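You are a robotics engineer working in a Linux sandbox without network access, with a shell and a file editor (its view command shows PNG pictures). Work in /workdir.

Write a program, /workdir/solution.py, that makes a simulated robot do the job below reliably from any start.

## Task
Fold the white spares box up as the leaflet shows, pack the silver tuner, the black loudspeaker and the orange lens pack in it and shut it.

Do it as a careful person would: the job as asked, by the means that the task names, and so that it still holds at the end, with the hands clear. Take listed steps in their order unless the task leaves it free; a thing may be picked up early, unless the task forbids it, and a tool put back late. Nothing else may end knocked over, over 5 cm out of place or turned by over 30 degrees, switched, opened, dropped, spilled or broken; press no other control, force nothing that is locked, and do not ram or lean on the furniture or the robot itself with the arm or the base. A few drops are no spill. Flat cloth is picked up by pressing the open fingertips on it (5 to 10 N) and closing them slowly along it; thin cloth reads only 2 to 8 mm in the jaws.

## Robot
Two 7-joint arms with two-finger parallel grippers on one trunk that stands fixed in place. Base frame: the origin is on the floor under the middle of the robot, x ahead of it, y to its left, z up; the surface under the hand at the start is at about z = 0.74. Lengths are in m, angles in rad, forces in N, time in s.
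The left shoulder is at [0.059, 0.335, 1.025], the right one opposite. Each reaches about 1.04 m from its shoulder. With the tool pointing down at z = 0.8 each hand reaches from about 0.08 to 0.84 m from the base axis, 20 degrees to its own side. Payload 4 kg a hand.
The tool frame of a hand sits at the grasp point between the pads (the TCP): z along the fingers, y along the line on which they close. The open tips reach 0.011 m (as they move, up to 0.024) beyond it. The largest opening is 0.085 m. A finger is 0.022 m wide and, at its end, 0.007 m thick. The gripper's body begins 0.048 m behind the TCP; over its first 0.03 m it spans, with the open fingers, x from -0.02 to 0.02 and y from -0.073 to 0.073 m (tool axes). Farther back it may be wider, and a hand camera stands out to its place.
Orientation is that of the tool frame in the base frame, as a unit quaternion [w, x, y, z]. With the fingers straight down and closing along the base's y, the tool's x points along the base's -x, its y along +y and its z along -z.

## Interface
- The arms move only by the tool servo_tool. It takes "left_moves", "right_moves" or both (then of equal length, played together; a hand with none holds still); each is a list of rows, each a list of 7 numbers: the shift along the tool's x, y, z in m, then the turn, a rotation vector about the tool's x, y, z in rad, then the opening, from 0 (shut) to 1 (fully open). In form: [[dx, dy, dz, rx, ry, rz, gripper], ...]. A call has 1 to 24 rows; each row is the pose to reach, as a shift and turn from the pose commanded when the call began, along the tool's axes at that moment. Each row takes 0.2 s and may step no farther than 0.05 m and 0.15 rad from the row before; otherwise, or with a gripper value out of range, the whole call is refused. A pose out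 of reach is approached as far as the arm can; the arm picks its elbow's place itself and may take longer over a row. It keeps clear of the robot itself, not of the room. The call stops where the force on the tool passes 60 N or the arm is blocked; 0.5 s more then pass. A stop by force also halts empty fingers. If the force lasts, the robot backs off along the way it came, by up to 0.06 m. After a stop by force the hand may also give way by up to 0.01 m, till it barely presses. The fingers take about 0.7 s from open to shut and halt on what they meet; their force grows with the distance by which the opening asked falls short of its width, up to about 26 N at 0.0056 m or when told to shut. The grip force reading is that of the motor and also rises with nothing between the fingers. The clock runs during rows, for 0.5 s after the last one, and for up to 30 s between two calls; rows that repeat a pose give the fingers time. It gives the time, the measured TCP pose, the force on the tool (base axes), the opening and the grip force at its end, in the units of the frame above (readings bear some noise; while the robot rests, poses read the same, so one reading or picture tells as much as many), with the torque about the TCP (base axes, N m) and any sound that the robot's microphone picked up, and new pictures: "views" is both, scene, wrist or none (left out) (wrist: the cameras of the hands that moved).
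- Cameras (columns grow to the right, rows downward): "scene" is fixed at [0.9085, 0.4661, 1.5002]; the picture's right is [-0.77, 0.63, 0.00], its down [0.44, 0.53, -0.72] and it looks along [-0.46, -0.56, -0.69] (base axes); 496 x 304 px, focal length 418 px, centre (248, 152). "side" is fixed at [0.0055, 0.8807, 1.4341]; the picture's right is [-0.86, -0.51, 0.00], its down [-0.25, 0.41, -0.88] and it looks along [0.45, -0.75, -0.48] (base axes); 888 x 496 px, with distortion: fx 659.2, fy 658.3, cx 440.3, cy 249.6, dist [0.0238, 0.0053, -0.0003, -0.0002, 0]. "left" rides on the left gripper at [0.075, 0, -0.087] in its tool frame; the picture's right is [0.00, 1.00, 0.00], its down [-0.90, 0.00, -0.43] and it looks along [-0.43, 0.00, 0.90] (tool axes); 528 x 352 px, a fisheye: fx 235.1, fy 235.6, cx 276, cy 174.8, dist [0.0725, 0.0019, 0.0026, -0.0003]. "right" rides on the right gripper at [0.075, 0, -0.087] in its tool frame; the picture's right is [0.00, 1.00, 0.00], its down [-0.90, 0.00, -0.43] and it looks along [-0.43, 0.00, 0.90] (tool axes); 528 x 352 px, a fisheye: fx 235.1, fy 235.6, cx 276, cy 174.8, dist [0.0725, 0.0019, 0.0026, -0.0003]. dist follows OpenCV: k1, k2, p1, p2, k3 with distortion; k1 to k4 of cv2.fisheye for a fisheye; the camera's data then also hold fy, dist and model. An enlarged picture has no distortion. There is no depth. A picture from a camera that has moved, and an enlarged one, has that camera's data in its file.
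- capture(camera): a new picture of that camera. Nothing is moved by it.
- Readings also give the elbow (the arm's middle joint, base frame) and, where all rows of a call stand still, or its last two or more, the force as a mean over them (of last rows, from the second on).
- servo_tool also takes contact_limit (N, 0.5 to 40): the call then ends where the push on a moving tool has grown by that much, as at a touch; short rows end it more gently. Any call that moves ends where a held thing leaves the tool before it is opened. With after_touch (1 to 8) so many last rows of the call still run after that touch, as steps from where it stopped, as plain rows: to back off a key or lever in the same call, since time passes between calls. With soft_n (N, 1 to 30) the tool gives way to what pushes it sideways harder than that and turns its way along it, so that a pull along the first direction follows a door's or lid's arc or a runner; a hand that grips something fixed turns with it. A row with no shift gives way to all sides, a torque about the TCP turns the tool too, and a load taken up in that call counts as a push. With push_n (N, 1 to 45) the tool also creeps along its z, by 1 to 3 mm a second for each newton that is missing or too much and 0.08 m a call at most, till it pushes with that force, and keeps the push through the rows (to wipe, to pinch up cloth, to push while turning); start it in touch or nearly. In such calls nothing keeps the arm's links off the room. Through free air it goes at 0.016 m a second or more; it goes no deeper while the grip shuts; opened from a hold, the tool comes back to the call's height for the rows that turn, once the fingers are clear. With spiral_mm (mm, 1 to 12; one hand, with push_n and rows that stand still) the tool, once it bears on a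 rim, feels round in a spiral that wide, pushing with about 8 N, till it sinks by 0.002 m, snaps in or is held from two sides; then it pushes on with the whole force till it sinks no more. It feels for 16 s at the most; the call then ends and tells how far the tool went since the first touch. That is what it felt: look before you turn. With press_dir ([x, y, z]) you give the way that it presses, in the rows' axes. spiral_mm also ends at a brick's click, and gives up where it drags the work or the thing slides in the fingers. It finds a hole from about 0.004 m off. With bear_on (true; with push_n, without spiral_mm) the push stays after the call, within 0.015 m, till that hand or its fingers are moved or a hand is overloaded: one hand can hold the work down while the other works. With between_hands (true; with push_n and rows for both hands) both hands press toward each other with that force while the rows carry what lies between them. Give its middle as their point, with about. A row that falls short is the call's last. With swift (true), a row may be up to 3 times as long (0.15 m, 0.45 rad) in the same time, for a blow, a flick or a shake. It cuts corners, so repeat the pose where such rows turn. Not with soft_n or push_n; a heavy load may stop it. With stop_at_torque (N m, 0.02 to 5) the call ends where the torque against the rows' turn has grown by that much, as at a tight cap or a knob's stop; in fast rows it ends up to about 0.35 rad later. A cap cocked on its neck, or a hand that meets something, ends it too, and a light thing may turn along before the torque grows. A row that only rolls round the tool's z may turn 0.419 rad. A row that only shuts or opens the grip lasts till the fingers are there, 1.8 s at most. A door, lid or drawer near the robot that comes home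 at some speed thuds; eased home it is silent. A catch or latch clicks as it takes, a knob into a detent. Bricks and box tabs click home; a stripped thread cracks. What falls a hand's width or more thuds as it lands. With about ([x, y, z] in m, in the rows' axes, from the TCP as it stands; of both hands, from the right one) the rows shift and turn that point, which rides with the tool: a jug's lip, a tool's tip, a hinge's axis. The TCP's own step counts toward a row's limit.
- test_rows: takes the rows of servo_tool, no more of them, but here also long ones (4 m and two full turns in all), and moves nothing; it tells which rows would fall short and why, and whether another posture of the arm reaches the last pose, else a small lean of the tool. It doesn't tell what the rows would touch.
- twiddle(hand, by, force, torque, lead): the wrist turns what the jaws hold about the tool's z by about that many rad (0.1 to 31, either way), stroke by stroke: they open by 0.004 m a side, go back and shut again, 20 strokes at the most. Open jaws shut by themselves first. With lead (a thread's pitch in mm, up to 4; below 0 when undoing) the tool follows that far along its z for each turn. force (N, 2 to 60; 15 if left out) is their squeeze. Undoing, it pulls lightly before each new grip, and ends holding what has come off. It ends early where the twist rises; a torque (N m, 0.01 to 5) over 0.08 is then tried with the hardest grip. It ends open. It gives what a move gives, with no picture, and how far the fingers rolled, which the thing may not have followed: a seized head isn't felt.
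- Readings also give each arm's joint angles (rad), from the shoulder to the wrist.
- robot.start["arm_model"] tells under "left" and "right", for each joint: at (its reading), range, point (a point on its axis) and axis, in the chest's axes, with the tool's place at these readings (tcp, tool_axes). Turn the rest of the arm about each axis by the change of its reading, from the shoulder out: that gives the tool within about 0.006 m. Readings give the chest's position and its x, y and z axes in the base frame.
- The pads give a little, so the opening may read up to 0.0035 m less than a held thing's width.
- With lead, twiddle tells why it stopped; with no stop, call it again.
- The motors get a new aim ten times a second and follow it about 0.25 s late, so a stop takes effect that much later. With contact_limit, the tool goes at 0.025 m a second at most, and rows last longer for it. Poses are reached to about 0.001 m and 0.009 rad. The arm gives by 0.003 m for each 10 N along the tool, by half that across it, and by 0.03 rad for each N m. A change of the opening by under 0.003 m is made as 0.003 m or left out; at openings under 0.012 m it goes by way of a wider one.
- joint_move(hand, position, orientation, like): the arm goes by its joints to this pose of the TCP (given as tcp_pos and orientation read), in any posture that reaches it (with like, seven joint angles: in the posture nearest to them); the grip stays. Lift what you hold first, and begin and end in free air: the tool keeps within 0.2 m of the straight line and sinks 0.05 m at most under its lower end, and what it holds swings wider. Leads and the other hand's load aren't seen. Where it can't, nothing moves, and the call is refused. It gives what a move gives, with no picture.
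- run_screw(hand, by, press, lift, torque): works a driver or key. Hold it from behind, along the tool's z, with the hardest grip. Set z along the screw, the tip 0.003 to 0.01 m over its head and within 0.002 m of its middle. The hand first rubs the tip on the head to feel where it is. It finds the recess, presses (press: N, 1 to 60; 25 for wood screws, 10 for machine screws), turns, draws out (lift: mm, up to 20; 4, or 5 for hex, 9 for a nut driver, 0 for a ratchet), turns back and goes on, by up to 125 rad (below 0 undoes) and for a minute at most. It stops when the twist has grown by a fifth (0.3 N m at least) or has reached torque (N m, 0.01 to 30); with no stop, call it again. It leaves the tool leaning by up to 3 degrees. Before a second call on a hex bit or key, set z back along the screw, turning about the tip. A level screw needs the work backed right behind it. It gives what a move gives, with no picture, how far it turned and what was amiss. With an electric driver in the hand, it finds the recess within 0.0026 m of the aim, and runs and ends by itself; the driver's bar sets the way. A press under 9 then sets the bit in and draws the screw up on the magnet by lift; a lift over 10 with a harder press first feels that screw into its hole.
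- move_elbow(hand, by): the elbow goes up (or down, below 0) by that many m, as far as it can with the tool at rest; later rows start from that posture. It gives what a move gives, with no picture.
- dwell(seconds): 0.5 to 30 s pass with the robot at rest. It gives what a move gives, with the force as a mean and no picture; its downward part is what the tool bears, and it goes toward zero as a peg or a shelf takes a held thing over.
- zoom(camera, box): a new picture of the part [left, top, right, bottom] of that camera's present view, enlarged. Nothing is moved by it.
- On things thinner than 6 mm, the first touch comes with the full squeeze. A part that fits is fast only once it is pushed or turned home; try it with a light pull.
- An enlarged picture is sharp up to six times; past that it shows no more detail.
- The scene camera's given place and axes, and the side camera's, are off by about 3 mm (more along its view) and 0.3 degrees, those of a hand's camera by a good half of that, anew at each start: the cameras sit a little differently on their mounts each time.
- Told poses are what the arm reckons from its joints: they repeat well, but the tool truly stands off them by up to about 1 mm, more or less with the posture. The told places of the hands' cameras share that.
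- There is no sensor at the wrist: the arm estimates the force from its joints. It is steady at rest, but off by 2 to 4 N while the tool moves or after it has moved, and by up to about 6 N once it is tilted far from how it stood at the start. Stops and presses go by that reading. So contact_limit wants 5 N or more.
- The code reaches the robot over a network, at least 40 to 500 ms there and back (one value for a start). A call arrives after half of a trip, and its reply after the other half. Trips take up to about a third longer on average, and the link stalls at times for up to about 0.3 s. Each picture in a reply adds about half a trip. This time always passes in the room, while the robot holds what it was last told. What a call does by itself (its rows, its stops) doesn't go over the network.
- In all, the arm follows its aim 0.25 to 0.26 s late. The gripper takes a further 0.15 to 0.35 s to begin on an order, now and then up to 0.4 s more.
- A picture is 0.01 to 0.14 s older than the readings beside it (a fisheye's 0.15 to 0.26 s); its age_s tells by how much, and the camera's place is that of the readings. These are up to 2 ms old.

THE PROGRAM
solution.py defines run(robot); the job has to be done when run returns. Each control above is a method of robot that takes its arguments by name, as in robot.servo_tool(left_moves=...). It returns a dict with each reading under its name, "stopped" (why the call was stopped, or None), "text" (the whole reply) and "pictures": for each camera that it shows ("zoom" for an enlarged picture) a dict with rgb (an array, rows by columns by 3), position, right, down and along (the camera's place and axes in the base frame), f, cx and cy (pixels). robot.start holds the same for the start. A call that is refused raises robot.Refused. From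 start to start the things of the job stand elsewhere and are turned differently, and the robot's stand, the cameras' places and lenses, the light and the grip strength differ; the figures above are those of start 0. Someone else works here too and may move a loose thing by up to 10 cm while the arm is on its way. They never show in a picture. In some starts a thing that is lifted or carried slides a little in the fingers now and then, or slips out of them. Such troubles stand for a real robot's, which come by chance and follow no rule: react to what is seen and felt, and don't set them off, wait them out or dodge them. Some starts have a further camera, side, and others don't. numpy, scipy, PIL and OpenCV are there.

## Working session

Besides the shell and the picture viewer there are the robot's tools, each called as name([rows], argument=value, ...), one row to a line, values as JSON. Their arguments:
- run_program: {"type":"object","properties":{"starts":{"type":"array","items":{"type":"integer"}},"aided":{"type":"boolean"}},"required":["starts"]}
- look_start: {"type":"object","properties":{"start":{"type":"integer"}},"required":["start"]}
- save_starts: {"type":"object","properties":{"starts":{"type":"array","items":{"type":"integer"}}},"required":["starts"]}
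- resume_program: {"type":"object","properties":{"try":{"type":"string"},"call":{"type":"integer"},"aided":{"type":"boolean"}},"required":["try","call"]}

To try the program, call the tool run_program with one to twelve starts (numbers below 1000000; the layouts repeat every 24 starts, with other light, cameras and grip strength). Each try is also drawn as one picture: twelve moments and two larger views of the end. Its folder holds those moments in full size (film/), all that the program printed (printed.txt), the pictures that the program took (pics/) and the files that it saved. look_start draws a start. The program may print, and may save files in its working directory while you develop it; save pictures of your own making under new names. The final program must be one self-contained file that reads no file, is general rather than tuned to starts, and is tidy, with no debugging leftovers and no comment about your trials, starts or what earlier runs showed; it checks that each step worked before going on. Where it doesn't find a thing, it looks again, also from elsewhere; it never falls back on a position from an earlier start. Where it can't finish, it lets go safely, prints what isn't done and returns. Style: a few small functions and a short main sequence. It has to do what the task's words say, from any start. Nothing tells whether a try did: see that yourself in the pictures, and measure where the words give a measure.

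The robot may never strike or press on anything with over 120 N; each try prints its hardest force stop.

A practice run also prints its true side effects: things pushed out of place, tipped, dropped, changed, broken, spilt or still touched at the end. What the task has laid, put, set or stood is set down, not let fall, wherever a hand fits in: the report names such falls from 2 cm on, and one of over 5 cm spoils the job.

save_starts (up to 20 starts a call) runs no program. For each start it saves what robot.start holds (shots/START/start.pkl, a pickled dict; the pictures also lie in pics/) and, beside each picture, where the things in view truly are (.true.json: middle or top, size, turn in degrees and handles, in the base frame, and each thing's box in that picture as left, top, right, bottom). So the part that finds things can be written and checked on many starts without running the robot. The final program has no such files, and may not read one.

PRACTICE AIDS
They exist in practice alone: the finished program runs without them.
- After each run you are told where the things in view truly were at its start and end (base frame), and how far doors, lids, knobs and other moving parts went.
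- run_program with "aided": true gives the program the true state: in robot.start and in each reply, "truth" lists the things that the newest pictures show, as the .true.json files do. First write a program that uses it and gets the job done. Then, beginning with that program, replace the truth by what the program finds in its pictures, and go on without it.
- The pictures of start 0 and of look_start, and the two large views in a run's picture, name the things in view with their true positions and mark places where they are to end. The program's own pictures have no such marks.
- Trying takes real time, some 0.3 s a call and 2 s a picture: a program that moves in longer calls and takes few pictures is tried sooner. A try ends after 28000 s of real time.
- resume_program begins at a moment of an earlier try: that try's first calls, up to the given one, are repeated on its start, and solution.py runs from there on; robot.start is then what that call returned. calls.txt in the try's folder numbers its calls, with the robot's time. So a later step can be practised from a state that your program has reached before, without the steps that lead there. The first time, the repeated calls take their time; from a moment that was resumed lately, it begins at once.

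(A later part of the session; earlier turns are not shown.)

```bash
cd /workdir; ls; cat lib0.py
```

```text
e.py
lib0.py
ops.py
pics
runs
shots
solution.py
start0
tools
view
import numpy as np, cv2, json, re
from scipy.spatial.transform import Rotation as Rot
HANDS = ("left", "right")
rad = np.radians

def rot(axis, deg):
    return Rot.from_euler(axis, deg, degrees=True).as_matrix()

DOWN = np.diag([-1.0, 1, -1])

def reach(g):
    return np.sqrt(0.05715**2 - (0.0425 * g - 0.0049)**2) - 0.0326

class Rig:
    def __init__(s, robot):
        s.robot = robot; s.r = robot.start; s.cmd = {}; s.grip = {}; s.n = 0
        s.T = {}; s.said = {}; s.strict = True
        for h in HANDS:
            s.cmd[h] = s.pose(h); s.grip[h] = min(1.0, s.r[h + "_gripper_width"] / 0.085)
            if s.grip[h] < 0.03: s.grip[h] = 0.0
        s.note()
    def pose(s, h):
        q = s.r[h + "_orientation"]
        return np.array(s.r[h + "_tcp_pos"]), Rot.from_quat([q[1], q[2], q[3], q[0]]).as_matrix()
    def note(s):
        s.fresh = set()
        for t in s.r.get("truth") or []:
            n = t["name"].replace("white spares box", "").strip() or "box"
            s.T[n] = t; s.fresh.add(n)
    def call(s, name, **k):
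        r = getattr(s.robot, name)(**k); s.n += 1
        if "left_tcp_pos" in r: s.r = r
        else: s.r = dict(s.r, truth=r.get("truth"))
        s.note()
        return r
    def move(s, left=None, right=None, step=0.04, turn=0.13, **opt):
        """each: list of (p, R, g) waypoints"""
        ways = {h: w for h, w in (("left", left), ("right", right)) if w}
        rows = {h: [] for h in ways}
        last = {h: (*s.cmd[h], s.grip[h]) for h in ways}
        for i in range(max(map(len, ways.values()))):
            nxt = {h: w[min(i, len(w) - 1)] for h, w in ways.items()}
            w = {h: Rot.from_matrix(last[h][1].T @ nxt[h][1]).as_rotvec() for h in ways}
            n = max(int(max(np.linalg.norm(nxt[h][0] - last[h][0]) / step, np.linalg.norm(w[h]) / turn)) + 1 for h in ways)
            for h in ways:
                for k in range(1, n + 1):
                    rows[h].append((last[h][0] + (nxt[h][0] - last[h][0]) * k / n, last[h][1] @ Rot.from_rotvec(w[h] * k / n).as_matrix(), nxt[h][2]))
            last = nxt
        N = len(next(iter(rows.values())))
        i = again = 0
        while i < N:
            j = min(N, i + 24)
            for h in ways:
                for k in range(i, j):
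                    if Rot.from_matrix(s.cmd[h][1].T @ rows[h][k][1]).magnitude() > 2.0: j = k; break
            a = {}
            for h in ways:
                p0, R0 = s.cmd[h]
                a[h + "_moves"] = [[*map(float, R0.T @ (p - p0)), *map(float, Rot.from_matrix(R0.T @ R).as_rotvec()), float(g)] for p, R, g in rows[h][i:j]]
            r = s.call("servo_tool", **a, **opt)
            for h in ways:
                s.cmd[h] = rows[h][j - 1][:2]; s.grip[h] = rows[h][j - 1][2]
                if r["stopped"] or "push_n" in opt or "out of reach" in r["text"]: s.cmd[h] = s.pose(h)
            if r["stopped"] and "left the tool" in r["stopped"] and again < 4:
                again += 1; print("   > slip")
                k = int(re.search(r"stopped in row (\d+)", r["text"]).group(1))
                for h in HANDS:
                    if h not in ways:
                        ways[h] = 1; rows[h] = [(*s.cmd[h], s.grip[h])] * N
                    s.cmd[h] = s.pose(h)
                i += k - 1
                continue
            if r["stopped"] or "out of reach" in r["text"]:
                for h in HANDS: s.cmd[h] = s.pose(h)
                if "out of reach" in r["text"] and s.strict: raise RuntimeError([l for l in r["text"].split("\n") if "out of reach" in l])
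                break
            i = j
        if "right" in ways: s.ymin = min(getattr(s, "ymin", 0), r["right_elbow"][1])
        for l in r["text"].split("\n"):
            if not l.startswith(("stops so", "time", "left_", "right_", "chest", "left joints", "right joints")) and l.strip(): print("   >", l.split("; the commanded")[0][:200])
        return r
    def frame(s, c, yaw):
        s.c = np.array([c[0], c[1], 0.74]); s.B = rot("z", yaw)
    def at(s, tip, R, g=0.0):
        """tip in box mm; R in box frame"""
        Rw = s.B @ R
        return s.c + s.B @ np.array(tip, float) / 1000 - Rw[:, 2] * reach(g), Rw, g
    def tip(s, h):
        p, R = s.pose(h)
        return s.B.T @ (p + R[:, 2] * reach(s.grip[h]) - s.c) * 1000
    def show(s, tag, *names):
        if getattr(s, "eyes", None): s.call("capture", camera=s.eyes)
        b = s.T.get("box")
        out = f"[{s.n}] {s.r['time']:.0f}s {tag}: "
        for h in HANDS:
            out += f"{h[0].upper()}{np.round(s.tip(h), 1).tolist()} F{np.round(s.B.T @ s.r[h + '_contact_force'], 0).astype(int).tolist()} "
        if b:
            d = s.B.T @ (np.array(b["centre"]) - s.c) * 1000
            out += f"box{np.round(d).astype(int).tolist()} y{b['yaw']:.0f} t{b['tilt']} "
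        for n, t in s.T.items():
            if "now" in t and n in s.fresh and (abs(t["now"] - s.said.get(n, 0)) > 1.5 or n in names):
                s.said[n] = t["now"]
                out += f"{''.join(w[0] for w in n.split()).upper()}={t['now']:.0f} "
        print(out)

def tool(yaw=0, lean=0, towards=0):
    """box-frame tool orientation: yaw 0 has the camera on the box's +x side; the wrist leans toward the box azimuth `towards`"""
    ax = np.array([-np.sin(rad(towards)), np.cos(rad(towards)), 0])
    return Rot.from_rotvec(ax * rad(lean)).as_matrix() @ rot("z", yaw + 180) @ DOWN

def project(c, P):
    d = np.asarray(P, float) - c["position"]
    x, y, z = d @ c["right"], d @ c["down"], d @ c["along"]
    if c.get("model") == "fisheye":
        r = np.hypot(x, y) + 1e-12; t = np.arctan2(r, z); k = c["dist"]
        s = t * (1 + k[0] * t**2 + k[1] * t**4 + k[2] * t**6 + k[3] * t**8) / r
        u, v = x * s, y * s
    else:
        u, v = x / z, y / z
    return np.stack([c["cx"] + c["f"] * u, c["cy"] + c.get("fy", c["f"]) * v], -1)

CAMS = {"scene": None}
def peek(g, cam, pt, size):
    if cam in HANDS:
        p, R = g.pose(cam)
        c = dict(position=p + R @ [0.075, 0, -0.087], right=R[:, 1], down=R @ [-0.903, 0, -0.43], along=R @ [-0.43, 0, 0.903], f=235.1, cx=276, cy=175, model="fisheye", dist=[0.0725, 0.0019, 0.0026, -0.0003]); W, H = 528, 352
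    elif cam in g.robot.start.get("pictures", {}):
        c = g.robot.start["pictures"][cam]; H, W = c["rgb"].shape[:2]
    else:
        c = g.robot.capture(camera=cam)["pictures"][cam]; H, W = c["rgb"].shape[:2]
        g.robot.start.setdefault("pictures", {})[cam] = c
    P = g.c + g.B @ np.array(pt, float) / 1000
    u, v = project(c, P); w = size / 2000 * c["f"] / np.linalg.norm(P - c["position"]); h = w * H / W
    try:
        g.call("zoom", camera=cam, box=[int(max(0, u - w)), int(max(0, v - h)), int(min(W, u + w)), int(min(H, v + h))])
    except Exception as e:
        print("peek", cam, str(e)[:80])

PIV = {"box": (0, 0), "right side": (86.5, 0), "left side": (-86.5, 0), "front wall": (0, -81.5), "back wall": (0, 81.5)}
def reframe(g):
    A, Bq = [], []
    for n, p in PIV.items():
        if n in g.fresh:
            A.append(np.array(p) / 1000); Bq.append(g.T[n].get("pivot", g.T[n]["centre"])[:2])
    A, Bq = np.array(A), np.array(Bq)
    a, b = A - A.mean(0), Bq - Bq.mean(0)
    yaw = np.arctan2((a[:, 0] * b[:, 1] - a[:, 1] * b[:, 0]).sum(), (a * b).sum()) if len(A) > 2 else rad(g.T["box"]["yaw"])
    R = rot("z", np.degrees(yaw))[:2, :2]
    g.frame(Bq.mean(0) - R @ A.mean(0), np.degrees(yaw))

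def put(g, pt, R, grip, off):
    """pose that has the tool point `off` (mm from the middle of the tips) at box point pt"""
    return g.at(np.array(pt, float) - R @ np.array(off, float), R, grip)
```

```bash
cd /workdir; cat ops.py; echo ------; cat e.py
```

```text
def unit(az):
    return np.array([np.cos(rad(az)), np.sin(rad(az)), 0.0])
UP = np.array([0, 0, 1.0])
OTHER = {"left": "right", "right": "left"}
TIP = np.array([[x, y, 0.0] for x in (-11, 11) for y in (-7, 7)])

def touch(g, pt, R, push=(0, 0, 0)):
    """closed fingertips with their leading lowest edge at pt"""
    s = TIP @ R.T @ (np.array(push) - UP)
    w = np.exp((s - s.max()) / 1.0)
    return put(g, pt, R, 0, w @ TIP / w.sum())

def yaw_of(g, h):
    """unwrapped box-frame yaw of the camera side"""
    x = g.B.T @ g.cmd[h][1]
    z = -x[:, 2]; ax = np.cross(UP, z); n = np.linalg.norm(ax)
    U = Rot.from_rotvec(ax / max(n, 1e-9) * np.arcsin(min(n, 1))).as_matrix().T @ x
    a = np.degrees(np.arctan2(U[1, 0], U[0, 0]))
    return wrap(h, a)

def wrap(h, a):
    return (a + 35) % 360 - 35 if h == "left" else (a - 35) % 360 + 35 - 360

def transit(g, h, pose, z=110):
    """waypoints: up, over (rolling the allowed way), down to pose"""
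    p0, R0 = g.cmd[h]; p1, R1, grip = pose
    top = 0.74 + z / 1000 + 0.024
    a = np.array([p0[0], p0[1], max(p0[2], top)]); b = np.array([p1[0], p1[1], max(p1[2], top)])
    y0 = yaw_of(g, h); g.cmd[h] = (p1, R1); y1 = yaw_of(g, h); g.cmd[h] = (p0, R0)
    S0, S1 = R0 @ (g.B @ tool(y0)).T, R1 @ (g.B @ tool(y1)).T
    w0, w1 = Rot.from_matrix(S0).as_rotvec(), Rot.from_matrix(S1).as_rotvec()
    out = [(a, R0, g.grip[h])]
    for t in (0.25, 0.5, 0.75, 1):
        out.append((a + (b - a) * t, Rot.from_rotvec(w0 + (w1 - w0) * t).as_matrix() @ g.B @ tool(y0 + (y1 - y0) * t), grip))
    return out + [pose]

def park(g, h):
    s = 1 if h == "left" else -1
    return g.at([0, -s * 260, 150], tool(yaw_of(g, h)))

class Hold:
    def __init__(s, g, h, xy, towards, yaw, lean=40, depth=20):
        s.g, s.h, s.xy, s.R, s.depth = g, h, np.array([*xy, 0.0]), tool(yaw, lean, towards), depth
    def pose(s, shift=(0, 0, 0), z=None):
        return touch(s.g, s.xy + shift + UP * (3 - s.depth if z is None else z), s.R)
    def press(s):
        s.g.move(**{s.h: [s.pose(z=4), s.pose(), s.pose()]}, step=0.02)

def both(g, h, ws, hold, hs, **k):
    return g.move(**{h: ws, hold.h: hs}, **k)

def lift_edge(g, h, hold, mid, az, length, R, name, over=9, top=36):
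    """mid: point on the hinge line; az: outward direction"""
    n = unit(az); mid = np.array([*mid, 0.0])
    P = lambda r, z: touch(g, mid + n * r + UP * z, R, -n)
    g.move(**{h: [P(length + 8, 6), P(length + 7, -2)]}, step=0.01); g.show("low", name)
    c = hold.pose(n * over * 0.8)
    both(g, h, [P(length - over, -3), P(length - over, -3)], hold, [c, c], step=0.008); g.show("in", name)
    r = length - over
    ws = [P(r * np.cos(rad(a)), r * np.sin(rad(a))) for a in np.linspace(0, top, 5)[1:]]
    g.move(**{h: ws}, step=0.006); g.show("up", name)
    both(g, h, [P(length + 8, r * np.sin(rad(top)) - 4)], hold, [hold.pose()], step=0.01); g.show("rel", name)

def fold_over(g, h, hold, mid, az, length, R, name, to, r=39):
    n = unit(az); mid = np.array([*mid, 0.0])
    P = lambda r, z: touch(g, mid + n * r + UP * z, R, -n)
    ws = [P(length + 7, 0.5), P(length - 3, 0.5), P(length - 6, 6), P(length - 10, 13), P(length - 18, 19)]
    g.move(**{h: ws}, step=0.008); g.show("p2", name); reframe(g)
    arc = [P(r * np.cos(rad(a)) + 1.5 * np.sin(rad(a)), 1.4 + r * np.sin(rad(a)) - 1.5 * np.cos(rad(a))) for a in np.linspace(50, to, 7)]
    g.move(**{h: arc + arc[-1:]}, step=0.012); g.show("over", name)
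    for i in range(7):
        if np.linalg.norm(arc[-1][0] - g.pose(h)[0]) < 0.0012: break
        seek(g, h, arc[-1], 1, 35); g.show("seek", name)
    g.move(**{h: arc[::-1][:6] + [P(40, 60)]}); g.show("rel", name)

def seek(g, h, pose, n=3, fmax=30, tol=0.001):
    """press on till the measured pose is the wanted one"""
    p, R, grip = pose
    for i in range(n):
        err = p - g.pose(h)[0]
        if np.linalg.norm(err) < tol or np.linalg.norm(g.r[h + "_contact_force"]) > fmax: break
        g.move(**{h: [(g.cmd[h][0] + err, R, grip)] * 2})

def crush(g, h, mid, az, R, name, to=147, r=36, fmax=24, start=60):
    n = unit(az); mid = np.array([*mid, 0.0])
    P = lambda a: touch(g, mid + n * (r * np.cos(rad(a)) + 1.5 * np.sin(rad(a))) + UP * (1.4 + r * np.sin(rad(a)) - 1.5 * np.cos(rad(a))), R, -n)
    arc = [P(a) for a in np.linspace(start, to, 7)]
    g.move(**{h: arc + arc[-1:]}, step=0.02); g.show("over", name)
    for i in range(4):
        seek(g, h, arc[-1], 1, fmax); g.show("seek", name)
    g.move(**{h: arc[::-1][:6] + [(arc[1][0] + UP * 0.04, arc[1][1], 0)]}); g.show("rel", name)


def ear(g, h, sx, sy, R, name, to=165, r=42, z=9):
    """closed fingertips sweep the ear round its hinge"""
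    body = (np.vstack([TIP, [[x, y, -15] for x in (-7, 7) for y in (-15, 15)]]) @ R.T)
    ws = []
    for a in [-75, -40] + list(np.linspace(0, to, 10)):
        d = np.array([-sx * np.sin(rad(a)), sy * np.cos(rad(a)), 0]); n = np.array([-sx * np.cos(rad(a)), -sy * np.sin(rad(a)), 0])
        xh = 90
        k = np.exp((body @ n) / 2); lead = k @ body / k.sum()
        pt = np.array([sx * xh, sy * 78.3, 0]) + d * r - n * 1.5 - lead * [1, 1, 0]
        ws.append(g.at(pt + UP * (z - body[:4, 2].min()), R))
    g.move(**{h: transit(g, h, ws[0], 85)})
    g.move(**{h: ws[1:7]}, step=0.02); g.show("ear", name)
    g.move(**{h: ws[7:] + ws[-1:]}, step=0.02); g.show("ear", name)
    back = ws[:-6:-1]
    g.move(**{h: back + [(back[-1][0] + UP * 0.07, *back[-1][1:])]}); g.show("rel", name)

def chain(phi, th, r):
    """point on the inner wall's outer face (y, z)"""
    d = lambda a: np.array([-np.cos(rad(a)), np.sin(rad(a))])
    return np.array([-81.5, 1.4]) + 49 * d(phi) + 6.9 * d(phi + th / 2) + r * d(phi + th) + 1.5 * d(phi + th - 90)

def jaw(g, yz, lean, w, u, yaw=0, x=0):
    """the +y finger's tip (u mm from its pad) at yz"""
    R = rot("x", lean) @ tool(yaw, 0, 0); ax = np.array([0, np.cos(rad(lean)), np.sin(rad(lean))])
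    return g.at(np.array([x, *yz]) - ax * (w / 2 + u), R, max(w, 0) / 85)

def roll_front(g, h, yaw=0, r=40):
    R = tool(90)
    P = lambda p: touch(g, [0, *p], R, (0, 1, 0))
    g.move(**{h: transit(g, h, P((-194, 15)), 60)})
    g.move(**{h: [P((-192, 6)), P((-190, -1.5)), P((-173.5, -2)), P((-173.5, -2))]}, step=0.008); g.show("in")
    g.move(**{h: [P((-172.5, 14)), P((-168, 26)), P((-160, 36)), P((-150, 40)), P((-143, 40))]}, step=0.006); g.show("up")
    g.move(**{h: [P((-170, 25)), P((-195, 25))]}); g.show("rel")
    J = lambda p, w=52: jaw(g, p, 35, w, 5, yaw)
    g.move(**{h: [J((-192, 12), 0)]})
    g.move(**{h: [J((-174, 12), 0), J((-166, 36), 0), J((-153, 58), 20), J((-130, 73))]}, step=0.01); g.show("lift")
    ws = [J(chain(90 * t, 70 * t, r - 4)) for t in (0.55, 0.65, 0.75, 0.85)]
    g.move(**{h: ws + ws[-1:]}, step=0.015); g.show("raise")
    path = [(-75 + r * np.sin(rad(d)) + 1.4 * np.cos(rad(d)), 51.5 - r * np.cos(rad(d)) + 1.4 * np.sin(rad(d)), lean) for d, r, lean in ((135, 36, 35), (110, 36, 30), (90, 37, 24), (70, 38, 16), (55, 39, 10), (42, 41, 5), (32, 43, 2))]
    for y, z, lean in path + [(-51, 8, 0), (-60, 8, -2), (-68, 8, -4), (-73, 8, -5)]:
        w = (y + 83.2 + max(lean / 20, -lean * 0.6)) / np.cos(rad(lean))
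        pose = jaw(g, (y, z), lean, w, 0, yaw)
        g.move(**{h: [pose, pose]}, step=0.005); g.show(f"roll{y:.0f} w{w:.0f}/{g.r[h + '_gripper_width'] * 1000:.1f} {g.r[h + '_grip_force']}", "wall top", "inner wall")

def free(g, *hs):
    for h in hs:
        p, R = g.cmd[h]
        g.move(**{h: [(p + UP * 0.035, R, g.grip[h])] * 2}); g.cmd[h] = g.pose(h)

class Span(Hold):
    def pose(s, shift=(0, 0, 0), z=None):
        return s.g.at(s.xy + shift + UP * (2 + (3 - s.depth if z is None else z)), s.R, 1.0)

def pad(g, pt, R, n, w):
    """half-open jaws with the lowest pad corner of the finger that stands toward n at pt"""
    side = np.sign(R[:, 1] @ n)
    c = np.array([[x, side * w / 2, 0] for x in (-11, 11)]); z = (c @ R.T)[:, 2]
    k = np.exp(-(z - z.min()))
    return put(g, pt, R, w / 85, k @ c / k.sum())

def tilt(R, lean, az):
    return Rot.from_rotvec(np.cross(UP, unit(az)) * rad(lean)).as_matrix() @ R

def fold(g, h, hold, mid, az, length, R, name, to, R2=None, F=16, wait=0):
    n = unit(az); mid = np.array([*mid, 0.0]); R2 = R if R2 is None else R2
    P = lambda r, z, R=R: touch(g, mid + n * r + UP * z, R, -n)
    A = lambda a, r, R=R: P(r * np.cos(rad(a)) + 1.4 * np.sin(rad(a)), 1.4 + r * np.sin(rad(a)) - 1.4 * np.cos(rad(a)), R)
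    g.move(**{h: transit(g, h, P(length + 16, 15), 70)})
    r = length - 9; c = 3; at0 = g.tip(hold.h) @ n; z = -1
    g.move(**{h: [P(length + 16, 5), P(length + 15, -1), P(length + 6, -1)]})
    f0 = g.r[h + "_contact_force"] @ g.B @ n
    for i in range(5):
        both(g, h, [P(r, z)], hold, [hold.pose(n * c)], step=0.008)
        d = (g.pose(h)[0] - g.cmd[h][0]) @ g.B * 1000; short = d @ n; f = g.r[h + "_contact_force"] @ g.B @ n
        g.show(f"in {short:.1f} c{c:.0f} f0 {f0:.0f} z{z:.1f}", name)
        if f > F - 1 and z + d[2] < 0.6 or i == 4: break
        c += at0 - g.tip(hold.h) @ n + 0.3 * (F - f)
        r -= np.clip((F - f) * 0.8, 0, 8); z -= max(0, z + d[2] + 0.3)
    mid = mid + n * (r + short - length); r = length - short
    g.move(**{h: [A(a, r) for a in (15, 35, 55)]}, step=0.012); g.show("up", name)
    both(g, h, [A(45, length + 8), P(length + 8, 8)], hold, [hold.pose()], step=0.02); g.show("rel", name)
    r2 = length - 10
    g.move(**{h: [P(length + 5, 2), P(length - 5, 3), P(length - 9, 9), P(length - 16, 16), A(50, r2), A(70, r2), A(90, r2, R2)]}, step=0.012); g.show("90", name)
    g.move(**{h: [A(a, r2, R2) for a in np.linspace(105, to, 5)]}, step=0.012); g.show("over", name)
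    for i in range(3):
        if np.linalg.norm(A(to, r2, R2)[0] - g.pose(h)[0]) < 0.0012: break
        seek(g, h, A(to, r2, R2), 1, 30); g.show("seek", name)
    if wait: g.call("dwell", seconds=wait); g.show("wait", name)
    g.move(**{h: [A(a, r2, R2) for a in (150, 120, 90)] + [P(8, 65, R2)]}); g.show("rel", name)

def pinch(g, h, yaw=0, tip=0, shift=(0, 0, 0), w=0, z=20):
    T = rot("x", tip); o = np.array([0, -83.0, 0])
    return g.at(o + T @ (np.array([0, -78.5, z]) - o) + shift, T @ tool(yaw), w)

def raise_back(g, h, top=88):
    R = tool(-270); n = unit(90)
    P = lambda r, a, lean, dz=0: touch(g, [0, 81.5 + r * np.cos(rad(a)), r * np.sin(rad(a)) + dz], tilt(R, lean, 90), -n * 3)
    g.move(**{h: transit(g, h, P(262, 5, 50), 70)})
    g.move(left=[pinch(g, "left", tip=11)] * 2, turn=0.06); g.show("tipped")
    g.move(**{h: [P(215, 6, 50)]}); g.show("under")
    g.move(left=[pinch(g, "left")] * 2, turn=0.06); g.show("level")
    for a, r, lean in ((15, 212, 50), (30, 208, 50), (50, 200, 45), (70, 190, 35), (top, 190, 25)):
        g.move(**{h: [P(r, a - 8, lean), P(r, a, lean)]}, step=0.02); g.show(f"arc{a}")
    g.move(**{h: [P(190, 70, 35), P(200, 50, 45), P(215, 30, 50), P(280, 25, 45)]}, step=0.03); g.show("rel")

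def raise_back(g, h, tip=45, r=95, yaw=-180):
    def P(a, lean, t=0, dr=0, off=0):
        T = rot("x", t); o = np.array([0, -83.0, 0])
        pt = o + T @ (np.array([0, 81.5, 1.4]) - o) + rot("x", a + t) @ [0, r + dr, -1.4 - off]
        R = tool(yaw, lean, 90)
        n = rot("x", a + t) @ UP
        s = TIP @ R.T @ n; w = np.exp(s - s.max())
        return put(g, pt, R, 0, w @ TIP / w.sum())
    far = g.at([0, 350, 120], tool(yaw, 68, 90))
    g.move(**{h: transit(g, h, far, 110)})
    g.move(left=[pinch(g, "left", tip=t) for t in np.linspace(0, tip, 5)[1:]], turn=0.1); g.show("tipped")
    g.move(**{h: [P(0, 68, tip, 0, 25)]}); g.show("under")
    ts = np.linspace(tip, 0, 5)
    g.move(left=[pinch(g, "left", tip=t) for t in ts], **{h: [P(tip - t + 2 + (tip - t) * 0.1, 68, t) for t in ts]}, turn=0.08); g.show("level")
    g.move(**{h: [P(a, l) for a, l in ((60, 62), (70, 55), (80, 48), (91, 42), (91, 42))]}, step=0.015); g.show("up")
    g.call("capture", camera="side")
    g.move(**{h: [P(a, l) for a, l in ((70, 55), (50, 68), (35, 70))] + [P(35, 70, 0, 110, 60)]}, step=0.02); g.show("rel")
    g.call("capture", camera="side"); g.show("rel")

def on_lid(g, a, th, s, lean, off=0, yaw=-180):
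    """closed tips on the lid's outside, s from the lid hinge; back wall at a, lid folded th"""
    pt = np.array([0, 81.5, 1.4]) + rot("x", a) @ [0, 49, 0] + rot("x", a + th) @ [0, s, -1.4 - off]
    R = tool(yaw, lean, 90); n = rot("x", a + th) @ UP
    k = TIP @ R.T @ n; w = np.exp(k - k.max())
    return put(g, pt, R, 0, w @ TIP / w.sum())

def shut(g):
    h = "right"; L = lambda *a, **k: on_lid(g, *a, **k)
    Rl = tool(270, 40, -90)
    stop = lambda y, z=42: put(g, [0, y, z], Rl, 0.5, [-11, 0, 0])
    g.move(left=transit(g, "left", stop(-100), 90), right=transit(g, h, g.at([0, 310, 40], tool(-180, 30, 90)), 110))
    g.move(left=[stop(-81)], right=[g.at([0, 270, 35], tool(-180, 50, 90)), L(24, 0, 135, 62, 18)]); g.show("under")
    g.move(right=[L(35, 0, 135, 62), L(45, 0, 135, 62), L(55, 0, 130, 62), L(60, 0, 80, 62), L(65, 0, 45, 58)], step=0.02); g.show("65")
    g.move(right=[L(78, 0, 40, 52), L(90, 0, 40, 45), L(90, 10, 40, 45)], step=0.01); g.show("90")
    for th, sd, lean in ((25, 45, 40), (40, 55, 35), (55, 70, 30), (66, 85, 30), (70, 90, 30)):
        g.move(right=[L(90, th, sd, lean)] * 2, step=0.01); g.show(f"th{th}", "lid flap")
    g.move(left=[stop(-100, 45), stop(-100, 82)]); g.show("left up")
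    g.move(left=[stop(-66, 80)] * 2, step=0.01); g.show("push", "lid flap")
    for th in (75, 80):
        g.move(right=[L(90, th, 90, 30)] * 2, left=[stop(-66, 80 - (th - 70) * 1.3)] * 2, step=0.01); g.show(f"th{th}", "lid flap")
    g.move(left=[stop(-90, 70), stop(-150, 90)]); g.show("off", "lid flap")
    g.move(right=[L(90, 86, 110, 22), L(90, 90, 135, 15), L(90, 90, 135, 15)], step=0.01); g.show("slide", "lid", "lid flap")
    g.move(right=[L(90, 96, 137, 15)] * 2, step=0.01); g.show("press", "lid", "lid flap")
    g.move(right=[L(90, 80, 135, 15), L(90, 60, 135, 22), g.at([0, 150, 200], tool(-180, 25, 90))], step=0.02); g.show("up", "lid", "back wall")

def tipped(t, pt):
    o = np.array([0, -83.0, 0])
    return o + rot("x", t) @ (np.array(pt, float) - o)

def lid_pt(t, a, th, x, s, w):
    return tipped(t, np.array([0, 81.5, 1.4]) + rot("x", a) @ [0, 49, 0] + rot("x", a + th) @ [x, s, w])

def lid_up(g, h="right", t=45):
    def P(a, lean, off=0):
        R = tool(-180, lean, 90); k = TIP @ R.T @ (rot("x", a + t) @ UP); w = np.exp(k - k.max())
        return put(g, lid_pt(t, a, 0, 0, 28, -1.4 - off), R, 0, w @ TIP / w.sum())
    g.move(**{h: transit(g, h, g.at([0, 350, 90], tool(-180, 15, 90)), 110)})
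    g.move(left=[pinch(g, "left", tip=k) for k in np.linspace(0, t, 5)[1:]], turn=0.1); g.show("tipped")
    g.move(**{h: [g.at([0, 220, 120], tool(-180, 55, 90)), P(0, 72, 22)]}); g.show("under")
    arc = [P(a, 72 - a * 0.65) for a in (0, 15, 30, 45, 60, 75, 93)]
    g.move(**{h: arc + arc[-1:]}, step=0.012); g.show("up")
    g.move(**{h: arc[:2:-1] + [P(45, 40, 60)]}); g.show("rel")

def wings(g, h="right", t=45, a=45, to=100):
    for sx, yaw in ((1, 0), (-1, -180)):
        W = lambda th, up=0, w=0: g.at(lid_pt(t, a, 0, sx * (82 + 31 * np.cos(rad(th))), 108 + up, 31 * np.sin(rad(th))), rot("x", t + a - 90) @ tool(yaw - sx * th), w)
        p, R, _ = W(0, 105, 0.8)
        g.move(**{h: transit(g, h, (p, R, 0.8), 380) + [W(0, 0, 0.8)]}); g.show("open")
        g.move(**{h: [W(0)] * 4}); g.show("pinch")
        g.move(**{h: [W(th) for th in np.linspace(0, to, 9)] + [W(to)]}); g.show("roll")
        g.move(**{h: [W(th) for th in np.linspace(to, 50, 4)] + [W(50, 0, 0.2)] * 3 + [W(50, 105, 0.2)]}); g.show("rel")

def flap(g, h="right", t=45, a=45, to=125):
    def W(t, a, th, up=0, w=0):
        r = 14 + up
        return g.at(lid_pt(t, a, 0, 0, 153.1 + r * np.cos(rad(th)), r * np.sin(rad(th))), rot("x", t + a + th - 90) @ tool(-180), w)
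    g.move(**{h: transit(g, h, W(t, a, 0, 50, 0.8), 380) + [W(t, a, 0, 0, 0.8)] + [W(t, a, 0)] * 4}); g.show("pinch")
    ks = np.linspace(0, 1, 8)[1:]
    g.move(left=[pinch(g, "left", tip=t * (1 - k)) for k in ks], **{h: [W(t * (1 - k), a - (a - 25) * k, 75 * k) for k in ks]}, turn=0.1); g.show("level")
    g.move(**{h: [W(0, 25 - 17 * k, 75 + (to - 75) * k) for k in ks] + [W(0, 8, to)]}); g.show("fold")
    g.move(**{h: [W(0, 8 + 22 * k, to - (to - 62) * k) for k in ks] + [W(0, 30, 62, 0, 0.25)] * 3 + [W(0, 30, 62, 60, 0.25)]}); g.show("rel")
------
def run(robot):
    g = Rig(robot); reframe(g); g.eyes = "side"
    lid_up(g); wings(g); flap(g)
    g.move(left=[pinch(g, "left", w=0.3)] * 3 + [pinch(g, "left", w=0.3, z=90)]); g.show("end", "back wall")
```

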